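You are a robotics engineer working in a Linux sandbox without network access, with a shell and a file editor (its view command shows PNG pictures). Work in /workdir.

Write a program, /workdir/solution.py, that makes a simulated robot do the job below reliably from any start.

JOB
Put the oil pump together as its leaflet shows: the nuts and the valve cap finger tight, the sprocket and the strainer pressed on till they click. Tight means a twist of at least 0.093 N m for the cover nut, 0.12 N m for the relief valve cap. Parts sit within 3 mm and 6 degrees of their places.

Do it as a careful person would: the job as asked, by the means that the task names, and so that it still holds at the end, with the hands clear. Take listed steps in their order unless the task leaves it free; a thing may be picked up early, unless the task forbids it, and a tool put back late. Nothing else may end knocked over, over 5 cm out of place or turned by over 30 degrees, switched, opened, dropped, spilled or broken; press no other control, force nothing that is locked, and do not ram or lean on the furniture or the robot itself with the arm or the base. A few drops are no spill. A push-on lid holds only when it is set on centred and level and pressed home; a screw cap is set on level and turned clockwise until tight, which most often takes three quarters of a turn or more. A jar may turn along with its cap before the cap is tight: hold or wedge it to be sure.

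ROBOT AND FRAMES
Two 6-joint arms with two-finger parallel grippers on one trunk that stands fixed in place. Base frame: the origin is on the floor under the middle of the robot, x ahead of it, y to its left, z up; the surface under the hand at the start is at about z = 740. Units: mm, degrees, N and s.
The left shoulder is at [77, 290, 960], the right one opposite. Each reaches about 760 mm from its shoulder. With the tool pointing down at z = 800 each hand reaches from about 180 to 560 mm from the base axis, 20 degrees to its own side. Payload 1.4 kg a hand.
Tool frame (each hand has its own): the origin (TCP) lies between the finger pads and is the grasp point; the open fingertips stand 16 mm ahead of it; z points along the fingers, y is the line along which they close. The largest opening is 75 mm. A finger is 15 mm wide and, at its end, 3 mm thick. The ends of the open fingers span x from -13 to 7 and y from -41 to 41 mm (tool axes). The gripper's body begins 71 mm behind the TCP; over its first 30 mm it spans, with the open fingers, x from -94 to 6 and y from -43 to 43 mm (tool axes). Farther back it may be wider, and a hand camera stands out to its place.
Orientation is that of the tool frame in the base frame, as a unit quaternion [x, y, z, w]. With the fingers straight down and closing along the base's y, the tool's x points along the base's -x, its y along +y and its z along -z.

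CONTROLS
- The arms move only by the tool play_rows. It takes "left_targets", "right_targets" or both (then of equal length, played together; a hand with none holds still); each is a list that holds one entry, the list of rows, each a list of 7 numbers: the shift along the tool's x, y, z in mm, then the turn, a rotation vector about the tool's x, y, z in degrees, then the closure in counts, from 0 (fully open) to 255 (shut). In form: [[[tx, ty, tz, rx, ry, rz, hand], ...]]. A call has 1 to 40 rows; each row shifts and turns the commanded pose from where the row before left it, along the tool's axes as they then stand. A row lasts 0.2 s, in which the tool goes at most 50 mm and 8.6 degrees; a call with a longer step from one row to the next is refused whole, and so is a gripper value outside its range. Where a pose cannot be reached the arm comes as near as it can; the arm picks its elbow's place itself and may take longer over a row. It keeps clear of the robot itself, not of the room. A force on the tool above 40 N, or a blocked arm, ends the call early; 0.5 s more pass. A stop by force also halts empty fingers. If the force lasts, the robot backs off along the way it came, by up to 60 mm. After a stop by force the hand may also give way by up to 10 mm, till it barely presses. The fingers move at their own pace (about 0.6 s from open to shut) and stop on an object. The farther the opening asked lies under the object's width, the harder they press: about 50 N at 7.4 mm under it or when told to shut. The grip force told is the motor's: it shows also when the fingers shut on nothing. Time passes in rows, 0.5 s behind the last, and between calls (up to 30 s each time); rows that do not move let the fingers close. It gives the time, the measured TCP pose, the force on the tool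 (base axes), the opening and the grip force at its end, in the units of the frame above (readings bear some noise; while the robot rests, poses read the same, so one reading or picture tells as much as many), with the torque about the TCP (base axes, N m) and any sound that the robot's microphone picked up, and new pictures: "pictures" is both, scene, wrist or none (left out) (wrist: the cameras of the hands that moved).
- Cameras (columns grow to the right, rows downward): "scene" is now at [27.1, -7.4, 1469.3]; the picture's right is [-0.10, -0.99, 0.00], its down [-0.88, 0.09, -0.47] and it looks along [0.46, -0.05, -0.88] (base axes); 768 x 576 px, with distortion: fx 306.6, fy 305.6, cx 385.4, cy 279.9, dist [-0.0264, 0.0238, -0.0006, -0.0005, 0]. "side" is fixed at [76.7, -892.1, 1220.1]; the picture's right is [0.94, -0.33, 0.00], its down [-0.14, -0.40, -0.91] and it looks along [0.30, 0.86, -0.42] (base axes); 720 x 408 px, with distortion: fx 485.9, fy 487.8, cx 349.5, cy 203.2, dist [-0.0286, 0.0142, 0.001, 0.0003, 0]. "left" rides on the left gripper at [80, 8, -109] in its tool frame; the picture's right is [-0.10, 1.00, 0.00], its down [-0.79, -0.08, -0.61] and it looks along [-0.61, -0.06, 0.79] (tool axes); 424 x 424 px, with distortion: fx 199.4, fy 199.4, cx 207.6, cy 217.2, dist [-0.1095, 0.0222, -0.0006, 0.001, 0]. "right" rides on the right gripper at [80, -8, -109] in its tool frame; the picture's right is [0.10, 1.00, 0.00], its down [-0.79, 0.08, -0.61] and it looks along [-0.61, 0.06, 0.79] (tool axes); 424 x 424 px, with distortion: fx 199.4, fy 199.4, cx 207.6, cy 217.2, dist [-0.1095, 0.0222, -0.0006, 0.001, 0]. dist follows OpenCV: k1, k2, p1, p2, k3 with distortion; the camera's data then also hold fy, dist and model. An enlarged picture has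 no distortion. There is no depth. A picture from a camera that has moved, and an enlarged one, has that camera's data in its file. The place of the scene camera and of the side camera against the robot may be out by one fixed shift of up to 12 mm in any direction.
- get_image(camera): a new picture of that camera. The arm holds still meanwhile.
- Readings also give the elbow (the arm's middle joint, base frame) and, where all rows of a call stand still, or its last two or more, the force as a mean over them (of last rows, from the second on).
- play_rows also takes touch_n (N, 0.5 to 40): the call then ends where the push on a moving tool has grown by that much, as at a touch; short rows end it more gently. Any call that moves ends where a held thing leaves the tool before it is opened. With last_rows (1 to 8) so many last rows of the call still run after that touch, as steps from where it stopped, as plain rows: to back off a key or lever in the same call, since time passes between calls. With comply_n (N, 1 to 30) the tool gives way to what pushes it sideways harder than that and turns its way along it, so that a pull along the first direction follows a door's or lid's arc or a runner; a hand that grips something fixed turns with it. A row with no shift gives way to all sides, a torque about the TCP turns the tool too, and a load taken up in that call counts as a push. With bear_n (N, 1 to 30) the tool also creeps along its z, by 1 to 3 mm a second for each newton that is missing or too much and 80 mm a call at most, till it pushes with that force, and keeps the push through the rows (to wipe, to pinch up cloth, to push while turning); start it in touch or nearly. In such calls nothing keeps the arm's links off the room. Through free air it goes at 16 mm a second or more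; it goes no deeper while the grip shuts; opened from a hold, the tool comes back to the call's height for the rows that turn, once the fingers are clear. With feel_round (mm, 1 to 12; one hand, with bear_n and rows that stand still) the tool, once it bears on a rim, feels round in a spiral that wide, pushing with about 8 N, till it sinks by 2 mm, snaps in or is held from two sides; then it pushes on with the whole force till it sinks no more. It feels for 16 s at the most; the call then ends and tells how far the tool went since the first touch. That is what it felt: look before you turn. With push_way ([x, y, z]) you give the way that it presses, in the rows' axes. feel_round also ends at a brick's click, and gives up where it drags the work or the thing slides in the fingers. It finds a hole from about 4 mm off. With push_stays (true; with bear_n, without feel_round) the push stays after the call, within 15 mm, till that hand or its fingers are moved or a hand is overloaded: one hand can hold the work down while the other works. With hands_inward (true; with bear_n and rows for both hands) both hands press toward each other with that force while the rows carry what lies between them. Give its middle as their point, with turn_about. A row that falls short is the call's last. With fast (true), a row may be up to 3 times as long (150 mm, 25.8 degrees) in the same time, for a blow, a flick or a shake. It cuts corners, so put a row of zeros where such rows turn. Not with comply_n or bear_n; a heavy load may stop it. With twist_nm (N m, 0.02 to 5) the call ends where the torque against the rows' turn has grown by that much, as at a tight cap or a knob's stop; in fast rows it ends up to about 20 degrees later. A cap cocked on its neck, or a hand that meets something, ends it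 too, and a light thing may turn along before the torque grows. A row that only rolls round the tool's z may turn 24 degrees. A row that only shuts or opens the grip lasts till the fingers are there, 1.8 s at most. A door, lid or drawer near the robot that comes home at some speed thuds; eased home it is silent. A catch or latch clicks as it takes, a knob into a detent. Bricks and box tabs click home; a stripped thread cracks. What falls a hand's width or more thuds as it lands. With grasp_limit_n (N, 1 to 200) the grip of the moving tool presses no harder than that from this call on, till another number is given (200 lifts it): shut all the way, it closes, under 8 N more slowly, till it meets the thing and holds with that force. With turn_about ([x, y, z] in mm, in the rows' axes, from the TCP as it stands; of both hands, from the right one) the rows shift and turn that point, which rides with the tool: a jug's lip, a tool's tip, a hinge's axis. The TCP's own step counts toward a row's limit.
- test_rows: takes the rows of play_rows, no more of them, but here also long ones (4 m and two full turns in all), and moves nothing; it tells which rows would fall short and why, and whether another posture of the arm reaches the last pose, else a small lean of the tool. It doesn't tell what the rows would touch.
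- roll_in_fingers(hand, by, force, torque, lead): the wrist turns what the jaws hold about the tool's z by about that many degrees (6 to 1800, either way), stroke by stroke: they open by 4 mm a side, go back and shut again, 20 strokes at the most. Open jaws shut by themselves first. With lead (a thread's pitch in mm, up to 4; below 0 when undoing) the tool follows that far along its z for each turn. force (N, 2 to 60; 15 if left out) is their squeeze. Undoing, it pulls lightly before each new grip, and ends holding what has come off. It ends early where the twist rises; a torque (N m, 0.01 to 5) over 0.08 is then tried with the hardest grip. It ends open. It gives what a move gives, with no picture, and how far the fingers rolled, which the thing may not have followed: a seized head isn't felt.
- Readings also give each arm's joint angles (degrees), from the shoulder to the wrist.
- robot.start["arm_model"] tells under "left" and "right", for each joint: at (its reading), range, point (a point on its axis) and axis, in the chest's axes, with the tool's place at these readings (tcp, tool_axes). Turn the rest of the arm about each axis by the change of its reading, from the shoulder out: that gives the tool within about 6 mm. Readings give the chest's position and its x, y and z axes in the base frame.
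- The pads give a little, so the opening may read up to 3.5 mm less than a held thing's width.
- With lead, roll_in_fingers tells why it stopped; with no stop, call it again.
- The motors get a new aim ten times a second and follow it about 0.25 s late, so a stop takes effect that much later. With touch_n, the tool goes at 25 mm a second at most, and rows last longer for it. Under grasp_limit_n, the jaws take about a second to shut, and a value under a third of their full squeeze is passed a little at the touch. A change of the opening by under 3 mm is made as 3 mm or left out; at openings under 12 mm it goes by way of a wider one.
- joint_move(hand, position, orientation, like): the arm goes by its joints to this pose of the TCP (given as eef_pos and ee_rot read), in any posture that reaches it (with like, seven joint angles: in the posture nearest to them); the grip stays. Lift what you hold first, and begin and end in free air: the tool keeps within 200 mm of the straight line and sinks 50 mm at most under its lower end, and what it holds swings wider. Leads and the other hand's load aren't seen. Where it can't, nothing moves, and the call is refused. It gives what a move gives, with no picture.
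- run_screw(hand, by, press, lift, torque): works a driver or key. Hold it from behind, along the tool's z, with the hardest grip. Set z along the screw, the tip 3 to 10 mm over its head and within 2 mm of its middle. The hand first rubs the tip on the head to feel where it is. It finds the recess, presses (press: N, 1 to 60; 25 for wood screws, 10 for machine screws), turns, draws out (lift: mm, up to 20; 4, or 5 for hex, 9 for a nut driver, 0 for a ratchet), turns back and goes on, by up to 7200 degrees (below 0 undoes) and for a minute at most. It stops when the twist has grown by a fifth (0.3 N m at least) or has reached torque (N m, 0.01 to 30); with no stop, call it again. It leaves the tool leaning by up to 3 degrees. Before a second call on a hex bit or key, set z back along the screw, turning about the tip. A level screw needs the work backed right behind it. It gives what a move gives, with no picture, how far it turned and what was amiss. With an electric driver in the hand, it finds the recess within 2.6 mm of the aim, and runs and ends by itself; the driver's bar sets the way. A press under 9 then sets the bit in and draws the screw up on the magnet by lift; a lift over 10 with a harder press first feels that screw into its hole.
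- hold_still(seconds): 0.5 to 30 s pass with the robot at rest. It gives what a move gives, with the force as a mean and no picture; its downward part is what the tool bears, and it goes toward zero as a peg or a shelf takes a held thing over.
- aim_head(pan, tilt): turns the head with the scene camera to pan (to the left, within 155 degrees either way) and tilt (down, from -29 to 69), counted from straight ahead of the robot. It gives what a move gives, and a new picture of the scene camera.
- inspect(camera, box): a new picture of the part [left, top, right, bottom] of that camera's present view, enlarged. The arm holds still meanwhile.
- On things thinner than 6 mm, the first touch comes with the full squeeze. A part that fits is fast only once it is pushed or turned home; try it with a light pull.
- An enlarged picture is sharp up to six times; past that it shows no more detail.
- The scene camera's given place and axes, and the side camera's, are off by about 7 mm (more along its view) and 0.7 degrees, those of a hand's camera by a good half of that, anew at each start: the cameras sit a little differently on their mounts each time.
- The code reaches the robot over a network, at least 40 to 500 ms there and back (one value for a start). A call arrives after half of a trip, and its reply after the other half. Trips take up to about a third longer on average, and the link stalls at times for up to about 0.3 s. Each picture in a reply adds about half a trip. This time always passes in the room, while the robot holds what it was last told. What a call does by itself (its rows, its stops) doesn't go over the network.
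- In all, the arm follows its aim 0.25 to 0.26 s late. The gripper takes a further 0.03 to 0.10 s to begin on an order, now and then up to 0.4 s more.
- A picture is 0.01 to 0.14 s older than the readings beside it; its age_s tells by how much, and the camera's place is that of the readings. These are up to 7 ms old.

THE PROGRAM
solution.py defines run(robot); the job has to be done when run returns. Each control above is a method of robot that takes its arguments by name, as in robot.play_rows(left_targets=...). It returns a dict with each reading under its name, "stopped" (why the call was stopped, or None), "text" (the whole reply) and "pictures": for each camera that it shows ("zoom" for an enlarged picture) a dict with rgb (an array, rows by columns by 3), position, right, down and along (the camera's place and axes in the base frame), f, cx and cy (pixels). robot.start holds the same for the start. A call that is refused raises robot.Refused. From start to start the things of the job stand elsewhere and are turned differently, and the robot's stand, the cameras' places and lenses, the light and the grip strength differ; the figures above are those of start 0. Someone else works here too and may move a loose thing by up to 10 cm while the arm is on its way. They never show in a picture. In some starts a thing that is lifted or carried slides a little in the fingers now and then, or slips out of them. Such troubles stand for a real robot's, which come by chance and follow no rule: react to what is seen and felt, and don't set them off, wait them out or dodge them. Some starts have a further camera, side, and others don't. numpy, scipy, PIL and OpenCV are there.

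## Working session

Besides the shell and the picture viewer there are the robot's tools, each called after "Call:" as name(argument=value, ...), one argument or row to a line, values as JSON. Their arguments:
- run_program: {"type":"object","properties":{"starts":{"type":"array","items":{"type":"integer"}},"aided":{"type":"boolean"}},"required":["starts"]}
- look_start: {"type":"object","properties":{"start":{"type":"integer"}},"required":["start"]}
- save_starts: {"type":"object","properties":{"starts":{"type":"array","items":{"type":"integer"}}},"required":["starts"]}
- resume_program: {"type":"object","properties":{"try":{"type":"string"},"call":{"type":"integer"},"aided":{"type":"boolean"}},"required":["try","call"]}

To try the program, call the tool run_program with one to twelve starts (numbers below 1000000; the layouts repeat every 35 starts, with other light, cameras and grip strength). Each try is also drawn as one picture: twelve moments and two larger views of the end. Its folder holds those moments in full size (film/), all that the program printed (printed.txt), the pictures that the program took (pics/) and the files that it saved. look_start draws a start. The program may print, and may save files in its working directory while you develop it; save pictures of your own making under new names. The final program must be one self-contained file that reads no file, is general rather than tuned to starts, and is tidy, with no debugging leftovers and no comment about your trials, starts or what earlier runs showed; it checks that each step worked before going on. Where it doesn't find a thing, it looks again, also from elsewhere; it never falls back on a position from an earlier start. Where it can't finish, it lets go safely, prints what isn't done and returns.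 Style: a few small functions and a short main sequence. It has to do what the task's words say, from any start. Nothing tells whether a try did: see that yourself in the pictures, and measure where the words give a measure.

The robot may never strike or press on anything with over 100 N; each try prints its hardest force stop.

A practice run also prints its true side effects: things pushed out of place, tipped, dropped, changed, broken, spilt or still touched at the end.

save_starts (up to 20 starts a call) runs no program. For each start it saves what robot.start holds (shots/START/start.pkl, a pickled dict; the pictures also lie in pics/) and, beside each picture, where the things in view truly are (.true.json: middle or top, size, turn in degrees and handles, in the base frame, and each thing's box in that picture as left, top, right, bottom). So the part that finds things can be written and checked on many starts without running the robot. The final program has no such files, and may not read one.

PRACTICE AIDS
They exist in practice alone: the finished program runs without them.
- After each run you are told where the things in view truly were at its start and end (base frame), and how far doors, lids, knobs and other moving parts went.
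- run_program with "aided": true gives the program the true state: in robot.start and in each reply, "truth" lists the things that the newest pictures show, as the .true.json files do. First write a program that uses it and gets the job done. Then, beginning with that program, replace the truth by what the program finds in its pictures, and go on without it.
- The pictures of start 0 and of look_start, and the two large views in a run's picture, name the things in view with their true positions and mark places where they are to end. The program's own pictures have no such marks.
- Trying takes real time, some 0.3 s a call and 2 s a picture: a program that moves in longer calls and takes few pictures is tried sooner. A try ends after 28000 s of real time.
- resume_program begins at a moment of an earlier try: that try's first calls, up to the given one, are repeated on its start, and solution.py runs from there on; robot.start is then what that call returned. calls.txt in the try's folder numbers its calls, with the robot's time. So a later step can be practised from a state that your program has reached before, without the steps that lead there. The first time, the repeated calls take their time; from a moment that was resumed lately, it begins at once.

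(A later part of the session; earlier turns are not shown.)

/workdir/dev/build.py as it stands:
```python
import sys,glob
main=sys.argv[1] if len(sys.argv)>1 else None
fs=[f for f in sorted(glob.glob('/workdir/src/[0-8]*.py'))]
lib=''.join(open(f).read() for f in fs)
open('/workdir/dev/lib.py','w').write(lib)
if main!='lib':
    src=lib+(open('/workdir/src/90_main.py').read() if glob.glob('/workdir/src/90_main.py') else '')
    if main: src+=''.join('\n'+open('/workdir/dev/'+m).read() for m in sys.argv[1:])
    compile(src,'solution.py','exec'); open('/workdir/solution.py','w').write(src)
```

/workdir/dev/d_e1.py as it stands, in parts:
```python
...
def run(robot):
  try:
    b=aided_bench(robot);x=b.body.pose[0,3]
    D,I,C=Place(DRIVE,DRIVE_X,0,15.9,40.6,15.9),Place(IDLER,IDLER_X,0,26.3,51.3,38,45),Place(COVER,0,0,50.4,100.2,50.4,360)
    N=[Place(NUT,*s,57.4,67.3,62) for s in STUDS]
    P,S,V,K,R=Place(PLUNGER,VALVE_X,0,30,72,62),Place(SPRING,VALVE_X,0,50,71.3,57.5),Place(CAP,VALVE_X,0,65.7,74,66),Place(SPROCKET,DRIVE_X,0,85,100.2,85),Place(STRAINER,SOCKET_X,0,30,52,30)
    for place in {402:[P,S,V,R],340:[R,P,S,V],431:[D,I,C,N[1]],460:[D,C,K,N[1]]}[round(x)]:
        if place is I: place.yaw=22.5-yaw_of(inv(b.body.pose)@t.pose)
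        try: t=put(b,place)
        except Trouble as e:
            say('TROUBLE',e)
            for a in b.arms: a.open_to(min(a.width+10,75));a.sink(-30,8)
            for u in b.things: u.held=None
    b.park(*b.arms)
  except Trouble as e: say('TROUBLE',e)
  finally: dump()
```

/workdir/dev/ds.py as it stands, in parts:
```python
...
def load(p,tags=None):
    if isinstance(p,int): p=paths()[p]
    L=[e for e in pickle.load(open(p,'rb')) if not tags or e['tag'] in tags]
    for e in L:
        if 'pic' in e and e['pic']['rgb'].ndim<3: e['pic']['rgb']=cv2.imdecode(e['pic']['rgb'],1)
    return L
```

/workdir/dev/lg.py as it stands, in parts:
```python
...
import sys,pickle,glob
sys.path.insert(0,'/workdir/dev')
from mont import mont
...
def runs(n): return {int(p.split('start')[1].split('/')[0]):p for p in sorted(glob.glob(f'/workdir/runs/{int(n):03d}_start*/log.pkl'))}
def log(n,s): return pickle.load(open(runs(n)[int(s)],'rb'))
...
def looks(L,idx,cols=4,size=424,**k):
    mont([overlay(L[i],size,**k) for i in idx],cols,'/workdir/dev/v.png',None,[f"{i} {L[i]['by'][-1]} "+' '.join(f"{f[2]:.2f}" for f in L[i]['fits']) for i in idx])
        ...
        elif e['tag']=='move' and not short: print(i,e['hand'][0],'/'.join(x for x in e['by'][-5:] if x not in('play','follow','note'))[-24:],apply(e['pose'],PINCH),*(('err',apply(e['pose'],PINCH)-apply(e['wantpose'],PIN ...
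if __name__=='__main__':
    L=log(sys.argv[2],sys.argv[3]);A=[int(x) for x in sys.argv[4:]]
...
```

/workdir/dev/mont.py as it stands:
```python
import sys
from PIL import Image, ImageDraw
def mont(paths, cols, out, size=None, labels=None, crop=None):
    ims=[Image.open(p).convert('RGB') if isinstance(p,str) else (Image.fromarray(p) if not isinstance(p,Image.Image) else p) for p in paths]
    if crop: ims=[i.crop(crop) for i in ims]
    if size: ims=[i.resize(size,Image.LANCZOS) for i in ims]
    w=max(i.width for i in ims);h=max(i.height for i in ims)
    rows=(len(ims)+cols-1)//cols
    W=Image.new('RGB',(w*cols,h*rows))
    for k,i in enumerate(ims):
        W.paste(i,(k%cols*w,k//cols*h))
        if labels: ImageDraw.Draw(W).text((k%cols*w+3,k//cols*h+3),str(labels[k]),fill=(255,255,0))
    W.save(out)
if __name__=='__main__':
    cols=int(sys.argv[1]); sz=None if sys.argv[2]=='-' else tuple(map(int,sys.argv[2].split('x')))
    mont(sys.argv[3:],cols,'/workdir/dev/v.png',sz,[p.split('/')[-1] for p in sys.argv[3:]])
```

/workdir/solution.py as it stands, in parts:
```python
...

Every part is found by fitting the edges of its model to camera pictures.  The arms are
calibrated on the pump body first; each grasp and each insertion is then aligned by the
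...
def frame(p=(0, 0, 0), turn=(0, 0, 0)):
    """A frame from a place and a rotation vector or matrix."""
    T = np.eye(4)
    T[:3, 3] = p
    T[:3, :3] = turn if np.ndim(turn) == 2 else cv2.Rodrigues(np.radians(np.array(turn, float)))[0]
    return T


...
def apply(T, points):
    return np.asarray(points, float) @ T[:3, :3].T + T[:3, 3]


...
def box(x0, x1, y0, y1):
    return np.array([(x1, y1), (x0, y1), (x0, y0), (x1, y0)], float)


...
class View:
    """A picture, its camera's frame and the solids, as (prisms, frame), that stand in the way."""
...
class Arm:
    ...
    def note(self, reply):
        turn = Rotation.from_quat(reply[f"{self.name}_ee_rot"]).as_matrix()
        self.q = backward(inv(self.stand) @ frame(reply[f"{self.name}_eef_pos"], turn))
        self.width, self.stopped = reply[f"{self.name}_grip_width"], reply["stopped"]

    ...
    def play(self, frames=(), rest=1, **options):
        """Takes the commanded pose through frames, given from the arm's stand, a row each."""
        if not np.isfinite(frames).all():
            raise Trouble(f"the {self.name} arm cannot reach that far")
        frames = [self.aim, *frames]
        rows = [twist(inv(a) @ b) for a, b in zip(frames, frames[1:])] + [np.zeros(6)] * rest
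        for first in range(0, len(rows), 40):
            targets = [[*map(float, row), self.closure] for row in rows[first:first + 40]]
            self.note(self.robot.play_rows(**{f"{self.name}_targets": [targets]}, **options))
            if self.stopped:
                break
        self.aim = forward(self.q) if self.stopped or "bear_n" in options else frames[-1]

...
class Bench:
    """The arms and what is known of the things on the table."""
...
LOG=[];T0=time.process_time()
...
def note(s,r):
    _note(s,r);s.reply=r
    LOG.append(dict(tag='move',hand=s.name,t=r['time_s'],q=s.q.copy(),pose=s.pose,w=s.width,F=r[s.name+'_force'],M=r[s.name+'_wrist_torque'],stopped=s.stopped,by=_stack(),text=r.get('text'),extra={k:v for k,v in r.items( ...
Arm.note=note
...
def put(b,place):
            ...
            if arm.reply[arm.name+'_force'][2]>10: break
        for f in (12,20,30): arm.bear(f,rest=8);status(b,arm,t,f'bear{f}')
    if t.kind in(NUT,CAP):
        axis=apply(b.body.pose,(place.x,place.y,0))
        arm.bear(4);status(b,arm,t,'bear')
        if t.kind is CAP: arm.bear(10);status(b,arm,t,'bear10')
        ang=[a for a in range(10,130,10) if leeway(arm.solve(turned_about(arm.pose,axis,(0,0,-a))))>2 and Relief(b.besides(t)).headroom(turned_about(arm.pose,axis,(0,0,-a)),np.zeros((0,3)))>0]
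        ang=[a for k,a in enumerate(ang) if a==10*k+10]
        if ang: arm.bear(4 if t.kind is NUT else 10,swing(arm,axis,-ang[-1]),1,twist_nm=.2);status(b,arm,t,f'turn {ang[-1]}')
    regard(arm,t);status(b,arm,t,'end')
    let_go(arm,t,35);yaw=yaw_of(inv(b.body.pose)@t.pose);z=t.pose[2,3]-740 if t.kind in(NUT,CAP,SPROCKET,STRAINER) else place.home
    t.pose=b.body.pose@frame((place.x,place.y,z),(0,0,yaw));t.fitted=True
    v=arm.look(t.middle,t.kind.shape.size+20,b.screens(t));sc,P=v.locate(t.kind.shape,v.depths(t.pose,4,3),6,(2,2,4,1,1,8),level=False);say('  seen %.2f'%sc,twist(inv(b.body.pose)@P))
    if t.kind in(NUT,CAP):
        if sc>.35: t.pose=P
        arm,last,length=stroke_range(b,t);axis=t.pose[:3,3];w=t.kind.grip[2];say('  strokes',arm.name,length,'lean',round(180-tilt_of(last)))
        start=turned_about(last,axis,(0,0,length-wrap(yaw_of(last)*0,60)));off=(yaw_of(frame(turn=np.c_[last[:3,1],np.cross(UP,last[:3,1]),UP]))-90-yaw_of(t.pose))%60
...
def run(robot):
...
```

```bash
cd /workdir; export OPENBLAS_NUM_THREADS=1; cat > dev/mock.py <<'E'
"""crash test: perfect kinematic robot, vision answers with its guess"""
import sys,pickle,glob,json,os,numpy as np
sys.path.insert(0,'/workdir');os.chdir('/tmp')
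import solution as S
from scipy.spatial.transform import Rotation
class Refused(Exception): pass
class Robot:
    Refused=Refused
    def __init__(s,n):
        s.start=pickle.load(open(f'/workdir/shots/{n}/start.pkl','rb'));s.t=0;s.looks=0
        s.start['truth']=[t for f in glob.glob(f'/workdir/shots/{n}/pics/*.true.json') for t in json.load(open(f))['things']]
        s.T={h:S.frame(s.start[h+'_eef_pos'],Rotation.from_quat(s.start[h+'_ee_rot']).as_matrix()) for h in('left','right')};s.w={h:75. for h in s.T}
    def reply(s):
        r=dict(stopped=None,time_s=s.t,text='',pictures=s.start['pictures'],truth=[])
        for h,T in s.T.items(): r.update({h+'_eef_pos':T[:3,3].copy(),h+'_ee_rot':Rotation.from_matrix(T[:3,:3]).as_quat(),h+'_grip_width':s.w[h],h+'_force':[0,0,0],h+'_wrist_torque':[0,0,0]})
        return r
    def play_rows(s,**k):
        for h in s.T:
            if h+'_targets' in k:
                rows=k[h+'_targets'][0];assert 1<=len(rows)<=40;json.dumps(k);s.t+=.2*len(rows)+.9
                for r in rows:
                    assert np.linalg.norm(r[:3])<=50 and np.linalg.norm(r[3:6])<=8.6*(3 if k.get('fast') else 1),r
                    s.T[h]=s.T[h]@S.frame(r[:3],r[3:6])
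                s.w[h]=75*(1-r[6]/255)
                if r[6]==255 and B: s.w[h]=min((t for t in B[0].things if t.kind.grip),key=lambda t:np.linalg.norm(S.apply(t.pose,(t.kind.grip[0],0,t.kind.grip[1]))-S.apply(s.T[h],S.PINCH))).kind.grip[2]-1
        r=s.reply()
        if 'twist_nm' in k and np.random.rand()<.3: r['stopped']='twist'
        return r
    def aim_head(s,**k): return s.reply()
    def inspect(s,camera,box):
        p=s.start['pictures'][camera];H,W=p['rgb'].shape[:2];assert 0<=box[0]<box[2]<=W and 0<=box[1]<box[3]<=H,box;s.t+=.5;s.looks+=1
        return dict(pictures=dict(zoom=p))
B=[];_i=S.Bench.__init__
def init(s,*a): _i(s,*a);B[:]=[s]
S.Bench.__init__=init
S.View.locate=lambda s,shape,G,*a,**k:(.7,G[0] if len(G) not in(3,5,9) else G[len(G)//2])
S.View.fit=lambda s,shape,T,*a,**k:(.7,T)
if __name__=='__main__':
    for n in sys.argv[1:]:
        S.LOG.clear();r=Robot(n);S.run(r);print('start',n,'time',round(r.t),'looks',r.looks)
        for e in S.LOG:
            if e['tag']=='say' and e['text'][0]!=' ': print('  ',e['text'])
E
python3 dev/mock.py 8 13 19 32
```

```text
cpu 2 calls 151 looks 52
start 8 time 428 looks 56
   left cal [0. 0. 0. 0. 0. 0. 0. 0.] off [0. 0. 0. 0. 0. 0.] mag 1.0000 mount [ 0.  0. -0.]
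   right cal [0. 0. 0. 0. 0. 0. 0. 0.] off [0. 0. 0. 0. 0. 0.] mag 1.0000 mount [ 0.  0. -0.]
   TROUBLE no way was found to bring the plunger to its place
   plan spring right final=True cost 0.6 lean 0>0 q [ 23.  24. 128.  27.   0.   3.] [ 54.  32.  99.  49.  -0. -82.] 0.1s
   spring right
   plan valve cap right final=True cost 0.9 lean 8>8 q [-16.  20. 141.  27.   3. -22.] [ 58.  32. 100.  49.   8. -83.] 0.0s
   valve cap right
   plan strainer right final=True cost 10.0 lean 8>66 q [16. 61. 61. 65. -2. 16.] [ 32.  39. 112. -34. -26. -13.] 0.0s
   strainer right
cpu 4 calls 152 looks 55
start 13 time 458 looks 59
   left cal [0. 0. 0. 0. 0. 0. 0. 0.] off [0. 0. 0. 0. 0. 0.] mag 1.0000 mount [ 0.  0. -0.]
   right cal [0. 0. 0. 0. 0. 0. 0. 0.] off [0. 0. 0. 0. 0. 0.] mag 1.0000 mount [ 0.  0. -0.]
   TROUBLE no way was found to bring the strainer to its place
   plan plunger right final=True cost 3.3 lean 24>24 q [-14.  12. 147.  23. -24. -94.] [51. 56. 57. 43.  1.  2.] 0.0s
   plunger right
   plan spring left final=True cost 2.6 lean 16>16 q [-29.  68.  50.  57. -15. 106.] [-13.  36.  97.  49.  16. -82.] 0.0s
   spring left
   plan valve cap left final=True cost 3.0 lean 24>24 q [-24.  65.  54.  37.  -5. -11.] [-29.  23. 112.  24. -13. -31.] 0.0s
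   valve cap left
cpu 6 calls 143 looks 59
start 19 time 396 looks 62
   left cal [0. 0. 0. 0. 0. 0. 0. 0.] off [0. 0. 0. 0. 0. 0.] mag 1.0000 mount [ 0.  0. -0.]
   right cal [0. 0. 0. 0. 0. 0. 0. 0.] off [0. 0. 0. 0. 0. 0.] mag 1.0000 mount [ 0.  0. -0.]
   plan drive gear left final=True cost 1.6 lean 8>8 q [ -1.  58.  57.  64.   8. -98.] [-48.  49.  70.  60.  -8. 100.] 0.0s
   drive gear left
   plan idler gear left final=True cost 1.6 lean 16>16 q [ 16.  29. 118.  21.  11.  42.] [-42.  54.  64.  47.   6.  23.] 0.0s
   idler gear left
   plan cover left final=True cost 1.3 lean 8>8 q [  7.  29. 121.  33.   7. -63.] [-32.  52.  67.  61.   8. -94.] 0.0s
   cover left
   plan nut left final=True cost 0.9 lean 0>0 q [-65.  49.  87.  44.   0.  16.] [-29.  55.  61.  65.  -0. -91.] 0.0s
   nut left
cpu 7 calls 116 looks 53
start 32 time 305 looks 56
   left cal [0. 0. 0. 0. 0. 0. 0. 0.] off [0. 0. 0. 0. 0. 0.] mag 1.0000 mount [ 0.  0. -0.]
   right cal [0. 0. 0. 0. 0. 0. 0. 0.] off [0. 0. 0. 0. 0. 0.] mag 1.0000 mount [ 0.  0. -0.]
   plan drive gear left final=True cost 1.1 lean 0>0 q [-46.  27. 109.  44.   0.  80.] [ -27.   48.   70.   62.   -0. -102.] 0.1s
   drive gear left
   plan cover left final=True cost 1.1 lean 0>0 q [ 11.  18. 136.  25.  -0. -77.] [ -27.   48.   71.   60.   -0. -102.] 0.0s
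   cover left
   plan sprocket left final=True cost 0.9 lean 0>0 q [ 12.  32. 117.  31.   0.  64.] [-37.  48.  67.  65.   0.  98.] 0.1s
   sprocket left
   plan nut right final=True cost 4.5 lean 31>31 q [ 4. 56. 75. 21. 14. 24.] [42. 56. 61. 32.  1.  2.] 0.0s
   nut right
   TROUBLE the right arm cannot reach that far
   TROUBLE the right arm cannot reach that far
```

```bash
cd /workdir; sed -i 's/{402:\[P,S,V,R\],340:\[R,P,S,V\],/{491:[R,P,S,V],340:[P,S,V,R],/' dev/d_e1.py; python3 dev/build.py d_log.py d_aid.py d_e1.py
```

```text
(no output)
```

Call:
run_program(
  starts=[13,28,19,32],
  aided=true,
)

```text
start 13: the program ran to its end; ended at 298 s after 130 calls; force stops 0; side effects: none; picture: runs/014_start13/film.png
truly, at the start (base frame, mm): oil pump body middle [340.0, 59.0, 776.0], turned 44.0 degrees; drive gear middle [563.0, 297.0, 782.0], turned -161.0 degrees; idler gear middle [380.0, 231.0, 753.0], turned 4.0 degrees; pump cover middle [330.0, 397.0, 755.0], turned 41.0 degrees; relief plunger middle [275.0, -320.0, 751.0], turned 95.0 degrees; relief spring middle [575.0, 118.0, 754.0], turned 1.0 degrees; cover nut middle [528.0, -46.0, 746.0], turned 23.0 degrees; cover nut middle [564.0, -123.0, 746.0], turned 64.0 degrees; cover nut middle [370.0, -149.0, 746.0], turned 126.0 degrees; drive sprocket middle [457.0, 250.0, 761.0], turned 83.0 degrees; relief valve cap middle [579.0, 81.0, 749.0], turned -72.0 degrees; pickup strainer middle [440.0, -339.0, 757.0], turned -148.0 degrees; gear board middle [466.0, 376.0, 749.0], turned -89.0 degrees; valve board middle [464.0, -214.0, 752.0], turned -75.0 degrees
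truly, at the end (base frame, mm): oil pump body middle [340.0, 59.0, 776.0], turned 44.0 degrees; drive gear middle [563.0, 297.0, 782.0], turned -161.0 degrees; idler gear middle [380.0, 231.0, 753.0], turned 4.0 degrees; pump cover middle [330.0, 397.0, 755.0], turned 41.0 degrees; relief plunger middle [408.0, 123.0, 767.0], turned -2.0 degrees; relief spring middle [409.0, 123.0, 792.0], turned -32.0 degrees; cover nut middle [528.0, -46.0, 746.0], turned 23.0 degrees; cover nut middle [564.0, -123.0, 746.0], turned 64.0 degrees; cover nut middle [370.0, -149.0, 746.0], turned 126.0 degrees; drive sprocket middle [457.0, 250.0, 761.0], turned 83.0 degrees; relief valve cap middle [579.0, 82.0, 750.0], turned -76.0 degrees; pickup strainer middle [440.0, -339.0, 757.0], turned -148.0 degrees; gear board middle [466.0, 376.0, 749.0], turned -89.0 degrees; brake pad box right front ear middle [-124.0, -517.0, 741.0], turned to -0.0 degrees (shut 90.0, open 0.0); valve board middle [464.0, -214.0, 752.0], turned -75.0 degrees; brake pad box inner wall middle [-76.0, -630.0, 741.0], turned to 0.0 degrees (shut 90.0, open 0.0)
truly, parts that move: brake pad box right front ear turns from 90 (shut) to 0 (open) degrees: -0 at the start, -0 to -0 on the way, -0 at the end; brake pad box inner wall turns from 90 (shut) to 0 (open) degrees: 0 at the start, 0 to 0 on the way, 0 at the end
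cpu 8 calls 89 looks 38

start 28: the program ran to its end; ended at 394 s after 201 calls; force stops 1, the hardest at 40 N; side effects: none; picture: runs/014_start28/film.png
truly, at the start (base frame, mm): oil pump body middle [491.0, -49.0, 776.0], turned -93.0 degrees; drive gear middle [437.0, 193.0, 782.0], turned 67.0 degrees; idler gear middle [385.0, 110.0, 753.0], turned 71.0 degrees; pump cover middle [337.0, -57.0, 755.0], turned -91.0 degrees; relief plunger middle [622.0, -183.0, 751.0], turned -121.0 degrees; relief spring middle [600.0, -238.0, 754.0], turned -26.0 degrees; cover nut middle [412.0, -507.0, 746.0], turned 80.0 degrees; cover nut middle [406.0, -413.0, 746.0], turned -98.0 degrees; cover nut middle [603.0, -330.0, 746.0], turned -92.0 degrees; drive sprocket middle [387.0, 324.0, 750.0], turned 8.0 degrees; relief valve cap middle [310.0, -305.0, 749.0], turned 96.0 degrees; pickup strainer middle [577.0, -425.0, 774.0], turned -110.0 degrees; valve board middle [527.0, -347.0, 752.0], turned -86.0 degrees; gear board middle [537.0, 260.0, 749.0], turned -90.0 degrees
truly, at the end (base frame, mm): oil pump body middle [491.0, -49.0, 776.0], turned -92.0 degrees; drive gear middle [437.0, 193.0, 782.0], turned 67.0 degrees; idler gear middle [385.0, 110.0, 753.0], turned 71.0 degrees; pump cover middle [337.0, -57.0, 755.0], turned -91.0 degrees; relief plunger middle [487.0, -143.0, 767.0], turned -123.0 degrees; relief spring middle [487.0, -144.0, 792.0], turned 24.0 degrees; cover nut middle [412.0, -507.0, 746.0], turned 80.0 degrees; cover nut middle [406.0, -413.0, 746.0], turned -98.0 degrees; cover nut middle [603.0, -330.0, 746.0], turned -92.0 degrees; drive sprocket middle [387.0, 324.0, 750.0], turned 8.0 degrees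; relief valve cap middle [487.0, -143.0, 816.0], turned -149.0 degrees; pickup strainer middle [577.0, -425.0, 774.0], turned -110.0 degrees; brake pad box right front ear middle [-74.0, -617.0, 741.0], turned to -0.0 degrees (shut 90.0, open 0.0); valve board middle [527.0, -347.0, 752.0], turned -86.0 degrees
truly, parts that move: brake pad box right front ear turns from 90 (shut) to 0 (open) degrees: -0 at the start, -0 to -0 on the way, -0 at the end
cpu 9 calls 148 looks 52

start 19: the program ran to its end; ended at 296 s after 164 calls; force stops 0; side effects: none; picture: runs/014_start19/film.png
truly, at the start (base frame, mm): oil pump body middle [431.0, -23.0, 776.0], turned -88.0 degrees; drive gear middle [561.0, 221.0, 782.0], turned 157.0 degrees; idler gear middle [397.0, 395.0, 753.0], turned 108.0 degrees; pump cover middle [354.0, 258.0, 755.0], turned -80.0 degrees; relief plunger middle [538.0, -275.0, 751.0], turned 105.0 degrees; relief spring middle [578.0, -405.0, 754.0], turned -60.0 degrees; cover nut middle [235.0, -49.0, 746.0], turned -141.0 degrees; cover nut middle [578.0, -214.0, 746.0], turned -117.0 degrees; cover nut middle [373.0, -301.0, 746.0], turned 20.0 degrees; drive sprocket middle [555.0, -41.0, 750.0], turned 175.0 degrees; relief valve cap middle [358.0, -264.0, 749.0], turned 28.0 degrees; pickup strainer middle [327.0, -183.0, 757.0], turned 73.0 degrees; gear board middle [474.0, 275.0, 749.0], turned -85.0 degrees; valve board middle [477.0, -320.0, 752.0], turned -90.0 degrees
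truly, at the end (base frame, mm): oil pump body middle [431.0, -23.0, 776.0], turned -88.0 degrees; drive gear middle [431.0, -7.0, 798.0], turned 122.0 degrees; idler gear middle [408.0, 381.0, 761.0], turned 107.0 degrees; pump cover middle [431.0, -23.0, 807.0], turned -88.0 degrees; relief plunger middle [538.0, -275.0, 751.0], turned 105.0 degrees; relief spring middle [578.0, -405.0, 754.0], turned -60.0 degrees; cover nut middle [460.0, 24.0, 814.0], turned -17.0 degrees; cover nut middle [578.0, -214.0, 746.0], turned -117.0 degrees; cover nut middle [373.0, -301.0, 746.0], turned 20.0 degrees; drive sprocket middle [555.0, -41.0, 750.0], turned 175.0 degrees; relief valve cap middle [358.0, -264.0, 749.0], turned 28.0 degrees; pickup strainer middle [327.0, -183.0, 757.0], turned 73.0 degrees; gear board middle [475.0, 275.0, 749.0], turned -85.0 degrees; valve board middle [477.0, -320.0, 752.0], turned -90.0 degrees
cpu 9 calls 115 looks 47

start 32: the program ran to its end; ended at 212 s after 129 calls; force stops 0; side effects: none; picture: runs/014_start32/film.png
truly, at the start (base frame, mm): oil pump body middle [460.0, 36.0, 776.0], turned -90.0 degrees; drive gear middle [330.0, 81.0, 782.0], turned -81.0 degrees; idler gear middle [558.0, 147.0, 753.0], turned -86.0 degrees; pump cover middle [320.0, 289.0, 755.0], turned -77.0 degrees; relief plunger middle [356.0, -135.0, 751.0], turned -44.0 degrees; relief spring middle [584.0, -11.0, 754.0], turned 168.0 degrees; cover nut middle [606.0, -286.0, 746.0], turned -83.0 degrees; cover nut middle [331.0, -51.0, 746.0], turned 133.0 degrees; cover nut middle [560.0, -125.0, 746.0], turned 16.0 degrees; drive sprocket middle [362.0, 407.0, 750.0], turned 53.0 degrees; relief valve cap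 middle [482.0, -321.0, 749.0], turned -54.0 degrees; pickup strainer middle [390.0, -452.0, 757.0], turned -103.0 degrees; gear board middle [487.0, 310.0, 749.0], turned -90.0 degrees; valve board middle [455.0, -239.0, 752.0], turned -107.0 degrees
truly, at the end (base frame, mm): oil pump body middle [460.0, 36.0, 776.0], turned -90.0 degrees; drive gear middle [460.0, 52.0, 798.0], turned -90.0 degrees; idler gear middle [558.0, 147.0, 753.0], turned -86.0 degrees; pump cover middle [460.0, 36.0, 807.0], turned -90.0 degrees; relief plunger middle [356.0, -135.0, 751.0], turned -44.0 degrees; relief spring middle [584.0, -11.0, 754.0], turned 168.0 degrees; cover nut middle [606.0, -286.0, 746.0], turned -83.0 degrees; cover nut middle [331.0, -51.0, 746.0], turned 133.0 degrees; cover nut middle [560.0, -125.0, 746.0], turned 16.0 degrees; drive sprocket middle [362.0, 407.0, 750.0], turned 53.0 degrees; relief valve cap middle [482.0, -321.0, 749.0], turned -54.0 degrees; pickup strainer middle [390.0, -452.0, 757.0], turned -103.0 degrees; valve board middle [455.0, -239.0, 752.0], turned -107.0 degrees; brake pad box right front ear middle [-124.0, -567.0, 741.0], turned to -0.0 degrees (shut 90.0, open 0.0); gear board middle [487.0, 310.0, 749.0], turned -90.0 degrees
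truly, parts that move: brake pad box right front ear turns from 90 (shut) to 0 (open) degrees: -0 at the start, -0 to -0 on the way, -0 at the end
cpu 8 calls 89 looks 38
```

```bash
cd /workdir/dev; python3 build.py lib; cat > says.py <<'E'
from lg import *
for s in [int(x) for x in sys.argv[2:]] or runs(sys.argv[1]):
    print('=====',s)
    for i,e in enumerate(log(sys.argv[1],s)):
        if e['tag']=='say': print(i,e['text'][:260])
E
python3 says.py 14 19 32
```

```text
===== 19
23 left cal [1.1 0.9 1.4 0.5 0.3 1.4 0.7 2.3] off [-0.3 -0.   0.9 -2.3 -1.5 -1.2] mag 0.9994 mount [ 3.1 -0.2 -2.4]
42 right cal [2.  0.8 1.  1.1 0.3 0.5 1.8 0.9] off [ 0.7  0.   0.7 -2.9  1.6  3.4] mag 1.0018 mount [ 3.8 -0.9 -5. ]
43 plan drive gear left final=True cost 1.8 lean 16>16 q [-8. 56. 58. 52.  2.  0.] [-39.  47.  70.  48.   3.   5.] 0.0s
70 drive gear left
71   over: at [-15.2   0.2  40.9] tilt 0.2 yaw -150 F [0.2, -1.0, -1.8] Mz 0.01 w 11.2  
73   try: at [-14.6   0.4  34.8] tilt 0.3 yaw -150 F [1.8, -1.3, -1.9] Mz -0.06 w 11.2  
75   down: at [-15.    0.4  23. ] tilt 0.3 yaw -150 F [-0.9, -0.1, -0.9] Mz -0.03 w 11.2  
77   down: at [-14.3   0.9  15.2] tilt 0.5 yaw -150 F [0.7, 0.6, 0.1] Mz -0.03 w 11.2  
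79   down: at [-14.3   0.9  15.1] tilt 0.5 yaw -150 F [0.7, -0.4, 1.3] Mz -0.05 w 11.2  
81   end: at [-14.1   1.   15.1] tilt 0.7 yaw -150 F [0.7, -0.4, 1.3] Mz -0.05 w 11.2  
85   seen 0.68 [ -14.7    1.4   11.8   -0.3   -0.5 -149.7]
86 plan idler gear left final=True cost 1.7 lean 16>16 q [ 17.  31. 116.  23.  13.  43.] [-41.  58.  57.  58.  15.  54.] 0.0s
101 TROUBLE the left arm was stopped: stopped in row 6 (left hand): the held thing left the tool; the commanded pose is now the measured one
106 plan cover left final=True cost 1.6 lean 8>8 q [  7.  31. 119.  35.   9. -62.] [-31.  53.  64.  64.  10. -92.] 0.0s
129 cover left
130   over: at [ 0.9 -0.2 99. ] tilt 0.6 yaw 0 F [-1.9, 2.0, -2.3] Mz -0.02 w 26.6  
132   try: at [ 1.2 -0.5 94.2] tilt 0.4 yaw 0 F [0.3, 0.2, -1.5] Mz 0.01 w 26.6  
134   down: at [ 1.2 -0.2 82.5] tilt 0.4 yaw 0 F [-1.4, 1.4, -2.1] Mz 0.01 w 26.6  
136   down: at [ 1.4 -0.3 71.2] tilt 0.4 yaw 0 F [0.1, 0.1, -0.8] Mz -0.01 w 26.6  
138   down: at [ 1.3 -0.2 59. ] tilt 0.4 yaw 0 F [-0.1, 0.6, -2.2] Mz 0.03 w 26.6  
140   down: at [ 1.7 -0.5 52.2] tilt 0.6 yaw 0 F [0.2, 0.5, 0.6] Mz 0.0 w 26.6  
142   down: at [ 1.8 -0.5 51.9] tilt 0.4 yaw 0 F [1.1, 0.3, 4.2] Mz -0.02 w 26.6  
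144   feel: at [ 2.4 -0.9 51.2] tilt 1.5 yaw 0 F [2.2, 2.1, 5.0] Mz -0.11 w 26.6  {'the left tool went since the first touch': [-0.2, 0.2, -0.9]}
146   down: at [ 2.5 -1.1 51. ] tilt 1.7 yaw 0 F [1.5, 1.6, 7.4] Mz -0.07 w 26.6  
148   end: at [ 1.6 -0.9 51.6] tilt 0.6 yaw 0 F [1.5, 1.6, 7.4] Mz -0.07 w 26.6  
152   seen 0.83 [ 1.  -0.2 52.2  0.1  0.2  0.3]
153 plan nut left final=True cost 1.0 lean 0>0 q [-64.  49.  86.  46.   2.  18.] [ -29.   54.   62.   66.    2. -100.] 0.0s
180 nut left
181   over: at [-45.9  30.6  67.8] tilt 0.3 yaw 111 F [-1.0, 0.7, -1.2] Mz -0.03 w 12.0  
183   try: at [-45.7  30.7  67.4] tilt 0.5 yaw 111 F [2.7, -0.3, 2.2] Mz 0.01 w 12.0  
185   bear: at [-45.7  30.7  67.3] tilt 0.5 yaw 111 F [2.9, -0.4, 3.5] Mz 0.01 w 12.0  
187   turn 10: at [-45.4  30.9  67. ] tilt 0.9 yaw 101 F [-2.5, 1.6, 3.1] Mz -0.02 w 12.0  
189   end: at [-45.4  30.7  67. ] tilt 0.6 yaw 101 F [-2.5, 1.6, 3.1] Mz -0.02 w 12.0  
191 TROUBLE the left arm cannot reach that far
===== 32
23 left cal [1.2 0.5 0.8 0.7 0.7 1.6 1.5 1.1] off [-0.3  0.   1.5  1.2  0.2  2. ] mag 0.9991 mount [ 0.6  2.3 -1.5]
42 right cal [0.5 0.6 0.4 1.1 0.8 0.6 0.9 1.3] off [-0.5  0.3  0.9 -0.  -0.2  4.2] mag 0.9931 mount [ 3.5 -0.4 -5.4]
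43 plan drive gear left final=True cost 0.9 lean 0>0 q [-48.  26. 110.  42.   0.  76.] [-38.  46.  71.  60.   0.  95.] 0.1s
72 drive gear left
73   over: at [-17.3   1.8  42.6] tilt 0.7 yaw 0 F [0.9, -0.2, -2.9] Mz -0.02 w 11.0  
75   try: at [-17.1   1.9  36.5] tilt 0.8 yaw 0 F [-0.2, 0.0, -0.6] Mz 0.0 w 11.0  
77   down: at [-17.1   1.8  24.8] tilt 0.7 yaw 0 F [0.1, 0.7, -1.4] Mz -0.04 w 11.0  
79   down: at [-17.    0.9  16. ] tilt 0.6 yaw 0 F [-0.5, -0.7, 2.2] Mz 0.0 w 11.0  
81   down: at [-16.4   0.7  16.2] tilt 0.6 yaw 0 F [0.5, -0.3, 1.9] Mz -0.01 w 11.0  
83   end: at [-16.1   0.4  16.1] tilt 0.5 yaw 0 F [0.5, -0.3, 1.9] Mz -0.01 w 11.0  
87   seen 0.48 [-16.   -0.1  14.3  -0.4  -0.1   0.6]
88 plan cover left final=True cost 1.0 lean 0>0 q [ 10.  19. 135.  24.  -0. -65.] [-27.  49.  70.  59.   0. -89.] 0.0s
114 cover left
115   over: at [  0.9  -0.4 100.1] tilt 0.2 yaw 0 F [0.8, -1.7, -1.8] Mz 0.03 w 26.8  
117   try: at [ 1.1 -0.5 92.9] tilt 0.2 yaw 0 F [1.9, -0.7, -1.8] Mz -0.01 w 26.8  
119   down: at [ 1.2 -0.6 83.1] tilt 0.4 yaw 0 F [1.3, 0.3, -1.5] Mz -0.03 w 26.8  
121   down: at [ 1.3 -0.6 72.3] tilt 0.4 yaw 0 F [-0.9, 0.1, -3.0] Mz -0.01 w 26.8  
123   down: at [ 1.9 -0.9 60.1] tilt 0.5 yaw 0 F [-0.7, 0.0, -2.5] Mz 0.0 w 26.8  
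125   down: at [ 2.  -0.7 51.8] tilt 0.5 yaw 0 F [0.3, 0.4, 0.4] Mz -0.01 w 26.8  
127   down: at [ 1.8 -0.4 51.6] tilt 0.5 yaw 0 F [1.0, -0.9, 3.0] Mz 0.01 w 26.8  
129   end: at [ 1.8 -0.4 51.7] tilt 0.7 yaw 0 F [1.0, -0.9, 3.0] Mz 0.01 w 26.8  
133   seen 0.80 [ 1.4 -0.2 52.4  0.2 -0.  -0. ]
134 plan sprocket left final=True cost 0.8 lean 0>0 q [ 26.  33. 115.  29.  -0. -44.] [-38.  46.  70.  62.   0.  95.] 0.1s
138 TROUBLE the sprocket is not where it was
143 plan nut right final=True cost 4.5 lean 31>31 q [ 5. 56. 75. 20. 13. 20.] [42. 55. 61. 31.  1. -2.] 0.0s
148 TROUBLE the nut is not where it was
```

```bash
cd /workdir/dev; python3 says.py 14 13 28 | cut -c1-200; python3 lg.py t 14 19 88 104 | cut -c1-220; python3 - <<'E'
from lg import *
A=log(14,19);B=log(14,32)
f=lambda L,a,b:[e for e in L[a:b] if e['tag']=='look']
L=f(A,84,101)+f(A,150,191)[:7]+f(B,134,150)+f(A,186,191)
looks(L,range(min(len(L),15)),5,380)
E
```

```text
===== 13
23 left cal [0.9 0.7 0.7 1.1 1.2 0.6 1.4 0.9] off [-0.8  0.1  1.5 -0.  -3.5 -1.7] mag 0.9923 mount [ 5.  -2.6 -3.4]
42 right cal [0.5 1.  1.2 0.6 0.3 0.2 0.4 0.6] off [ 0.7  0.5  1.7 -0.2  1.   2. ] mag 0.9891 mount [-8.6  3.4  4. ]
43 plan plunger right final=True cost 2.9 lean 16>16 q [  6.  31. 126.  36.   6. -29.] [ 42.  61.  49.  62. -17. 107.] 0.0s
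67 plunger right
68   over: at [95.4  1.7 73.2] tilt 0.7 yaw -51 F [0.5, 0.5, -0.3] Mz 0.02 w 14.5  
70   try: at [95.2  1.2 66.3] tilt 0.6 yaw -51 F [1.2, 0.9, 0.2] Mz -0.03 w 14.5  
72   down: at [95.   1.5 62.7] tilt 0.6 yaw -51 F [0.0, -0.6, 0.4] Mz 0.0 w 14.5  
74   end: at [95.2  1.8 62.8] tilt 1.5 yaw -51 F [0.0, -0.6, 0.4] Mz 0.0 w 14.5  
78   seen 0.26 [ 93.6  -5.8  30.7  -1.8   0.3 -54.8]
79 plan spring left final=True cost 2.1 lean 16>16 q [ -9.  69.  48.  58.  19. -99.] [-12.  37.  95.  50.  19. -75.] 0.0s
108 spring left
109   over: at [93.  -1.4 73.6] tilt 0.5 yaw -70 F [-1.3, 0.0, -0.6] Mz 0.03 w 13.0  
111   try: at [92.6 -1.8 68.6] tilt 0.5 yaw -70 F [-0.3, 0.5, 1.6] Mz 0.02 w 13.0  
113   down: at [93.3 -1.5 63.7] tilt 0.8 yaw -70 F [2.7, -0.2, 4.7] Mz -0.01 w 13.0  
115   down: at [92.2 -2.1 63.2] tilt 1.4 yaw -70 F [-0.8, 2.0, 6.2] Mz -0.03 w 13.0  
117   feel: at [91.4 -2.3 62.9] tilt 1.8 yaw -70 F [-0.3, 3.2, 6.7] Mz 0.01 w 13.0  {'the left tool went since the first touch': [-0.2, -0.2, 0.0]}
119   down: at [91.3 -2.4 62.7] tilt 1.9 yaw -70 F [-0.2, 4.8, 11.9] Mz 0.01 w 13.0  
121   end: at [90.9 -2.2 62.5] tilt 1.8 yaw -69 F [-0.2, 4.8, 11.9] Mz 0.01 w 13.0  
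125   seen 0.34 [ 92.3  -1.2  44.5  -0.7   0.7 -67.5]
126 plan valve cap left final=True cost 2.9 lean 24>24 q [-23.  63.  57.  35.  -1.  -9.] [-28.  22. 113.  23.  -9. -29.] 0.0s
139 TROUBLE the fingers missed the valve cap
144 TROUBLE no way was found to bring the strainer to its place
===== 28
23 left cal [0.5 0.8 0.7 0.5 0.9 0.6 0.4 0.9] off [-0.6  0.6  0.2 -2.6 -0.5 -3.7] mag 1.0048 mount [-0.   0.5 -0.7]
42 right cal [1.7 0.4 1.1 0.3 0.6 0.6 0.4 1.3] off [-1.  -0.1  0.2 -0.2 -1.3  0.8] mag 1.0026 mount [ 3.8  2.4 -1.3]
43 plan strainer right final=True cost 3.9 lean 24>24 q [-12.  53.  67.  37.   4.   5.] [39. 57. 52. 47.  2.  0.] 0.0s
50 TROUBLE the strainer is not where it was
55 plan plunger right final=True cost 3.7 lean 24>24 q [12. 69. 45. 41.  0. -3.] [21. 34. 96. 26.  0. -3.] 0.0s
81 plunger right
82   over: at [93.7  0.9 74.2] tilt 0.5 yaw -20 F [-0.2, -0.2, -0.6] Mz -0.06 w 14.8  
84   try: at [94.   1.5 68.1] tilt 0.4 yaw -20 F [0.1, 0.4, 0.6] Mz 0.0 w 14.8  
86   down: at [94.5  1.9 66.9] tilt 0.3 yaw -20 F [-1.3, 0.2, 4.4] Mz 0.02 w 14.8  
88   feel: at [94.   2.  66.7] tilt 1.3 yaw -20 F [-1.7, -1.2, 7.9] Mz 0.01 w 14.8  {'the right tool went since the first touch': [0.0, -0.1, -0.1]}
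90   down: at [93.5  1.6 66.1] tilt 1.2 yaw -20 F [-1.6, -0.8, 10.8] Mz 0.02 w 14.8  
92   end: at [93.4  1.2 66.5] tilt 1.1 yaw -21 F [-1.6, -0.8, 10.8] Mz 0.02 w 14.8  
96   seen 0.00 [ 95.2  -2.5  32.9   0.    0.  -20.7]
97 plan spring right final=True cost 2.9 lean 24>24 q [ 7. 59. 64. 33.  2.  2.] [21. 34. 96. 26.  2.  2.] 0.0s
126 spring right
127   over: at [93.2  2.  73.1] tilt 0.1 yaw 79 F [-1.1, 0.1, -0.9] Mz -0.04 w 13.0  
129   try: at [93.4  1.9 67.3] tilt 0.1 yaw 79 F [0.2, -0.4, -0.1] Mz 0.01 w 13.0  
131   down: at [92.8  2.  58. ] tilt 0.1 yaw 79 F [0.3, 0.6, 0.1] Mz 0.0 w 13.0  
133   down: at [92.6  1.7 57.2] tilt 0.1 yaw 79 F [0.6, -0.8, 1.5] Mz -0.01 w 13.0  
135 TROUBLE the spring is not seen in the hand
140 plan valve cap right final=True cost 0.7 lean 0>0 q [ -4.  25. 129.  26.   1.  18.] [ 26.  46.  74.  60.   1. -92.] 0.0s
167 valve cap right
168   over: at [92.5  1.1 76.5] tilt 0.2 yaw -30 F [-0.2, -1.0, -1.3] Mz 0.01 w 23.9  
170   try: at [92.1  2.3 74.1] tilt 0.6 yaw -30 F [0.2, 0.0, 0.2] Mz 0.03 w 23.9  
172   bear: at [94.5  0.4 70.2] tilt 0.4 yaw -30 F [0.6, -0.7, 3.6] Mz 0.02 w 23.9  
174   bear10: at [94.5  0.4 69.9] tilt 0.5 yaw -30 F [0.8, 0.5, 5.6] Mz 0.0 w 23.9  
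176   turn 120: at [95.1  0.4 68.4] tilt 0.7 yaw -149 F [0.1, -1.2, 10.7] Mz 0.04 w 23.9  
178   end: at [95.   0.3 68.4] tilt 0.7 yaw -150 F [0.1, -1.2, 10.7] Mz 0.04 w 23.9  
182   seen 0.78 [  95.4   -0.1   70.6   -0.     0.1 -149.5]
183   strokes right 180 lean 8
191   stroke 129 total 129: at [94.3  0.4 68.3] tilt 0.8 yaw 82 F [-3.6, -1.5, 9.4] Mz 0.06 w 23.9  {'stops so far': '1, the hardest at 40 N'}
194   seen 0.77 [94.4 -0.1 70.3 -0.1 -0.1 81.8] exp yaw 82
199   stroke -179 total -50: at [93.7 -1.  67.5] tilt 1.1 yaw -99 F [-1.6, -0.4, 11.3] Mz 0.03 w 25.4  {'stops so far': '1, the hardest at 40 N'}
205   stroke 1 total -49: at [94.7 -0.3 70.2] tilt 0.2 yaw -100 F [-1.6, 0.6, -0.4] Mz -0.23 w 33.5 stopped in row 2 (right hand): the torque grew by the amount asked; the commanded pose is now the me
208   seen 0.84 [ 96.4   0.6  69.    0.4  -0.1 -96.9] exp yaw -100
214   stroke -178 total -228: at [95.7  0.1 68.7] tilt 0.1 yaw 78 F [1.5, 0.3, 0.1] Mz 0.02 w 23.9  {'stops so far': '1, the hardest at 40 N'}
217   seen 0.79 [95.1 -0.4 69.1 -0.1 -0.  81.5] exp yaw 78
222   stroke -180 total -407: at [95.4 -0.2 68.4] tilt 0.2 yaw -102 F [0.1, -0.6, 0.9] Mz 0.06 w 23.9  {'stops so far': '1, the hardest at 40 N'}
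225   seen 0.78 [ 95.4  -0.2  68.3   0.2  -0.1 -98.6] exp yaw -102
230   stroke -180 total -587: at [95.1 -0.9 67.6] tilt 0.1 yaw 78 F [-0.3, 0.2, -0.1] Mz 0.01 w 23.9  {'stops so far': '1, the hardest at 40 N'}
233   seen 0.75 [95.3 -0.5 67.5 -0.2  0.  82. ] exp yaw 78
238   stroke 109 total -478: at [95.4 -1.3 66.9] tilt 0.2 yaw -31 F [0.1, 0.3, 1.1] Mz -0.15 w 23.9 stopped in row 15 (right hand): the torque grew by the amount asked; the commanded pose is now the m
241   seen 0.71 [ 95.7  -0.1  66.7   0.1   0.  -26.5] exp yaw -31
88 l take/hover/travel [395.2 395.1 843.5] F [ 0.  -0.7 -0.1] Mz 0.04 w 75.0  
89 LOOK spot [('idler gear', 0.72, '[ 0.   1.2 -0.   0.2  0.1 -0. ]')]
90 l take/slide/slide [398.1 396.4 792.9] err [1.1 0.2 1.2] F [-0.2 -0.2  1. ] Mz 0.0 w 75.0  
91 l bring/take/open_to [398.3 396.3 792.5] F [-0.1  0.4  0.7] Mz -0.02 w 49.0  
92 LOOK spot [('idler gear', 0.53, '[ 0.3 -0.7  0.   0.3  0.  -0.1]')]
93 l descend/slide/slide [397.9 396.1 778.3] err [0.6 0.6 0.5] F [-0.4 -0.9  0.5] Mz 0.02 w 49.0  
94 l descend/slide/slide [397.1 395.7 765.6] err [-0.3  0.3 -0.2] F [-0.4 -0.1  0.2] Mz 0.02 w 49.0  
95 l descend/slide/slide [398.3 395.4 762.4] err [ 0.9 -0.   0.7] F [-1.5  0.8  1.5] Mz 0.0 w 49.0  
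96 l descend/slide/slide [397.2 395.4 760.9] err [-0.1 -0.  -0.8] F [-0.3  0.5 -0.1] Mz -0.02 w 49.0  
97 l bring/take/open_to [396.6 395.4 760.3] F [ 0.4 -0.8  0.8] Mz 0.0 w 38.8  
98 l sink/slide/slide [391.8 393.  783. ] err [-4.8 -2.4 -7.3] F [-1.9 -0.7 -0.9] Mz -0.03 w 38.8  
99 LOOK regard [('idler gear', 0.45, '[ 0.1 -0.6  0.4  0.  -0.1  0. ]')]
100 l bring/hover/travel [438.2 337.6 834.3] F [-1.6 -0.6 -1.5] Mz 0.04 w 0.0 stopped in row 6 (left hand): the held thing left the tool; the commanded pose is now the  
101 TROUBLE the left arm was stopped: stopped in row 6 (left hand): the held thing left the tool; the commanded pose is now the measured one
102 l open_to [438.3 337.4 834.5] F [0.7 0.3 0.1] Mz 0.03 w 10.0  
103 l sink/slide/slide [436.2 337.6 860.2] err [-2.   0.2 -4.3] F [ 0.  -1.3 -0.1] Mz 0.02 w 10.0  
```

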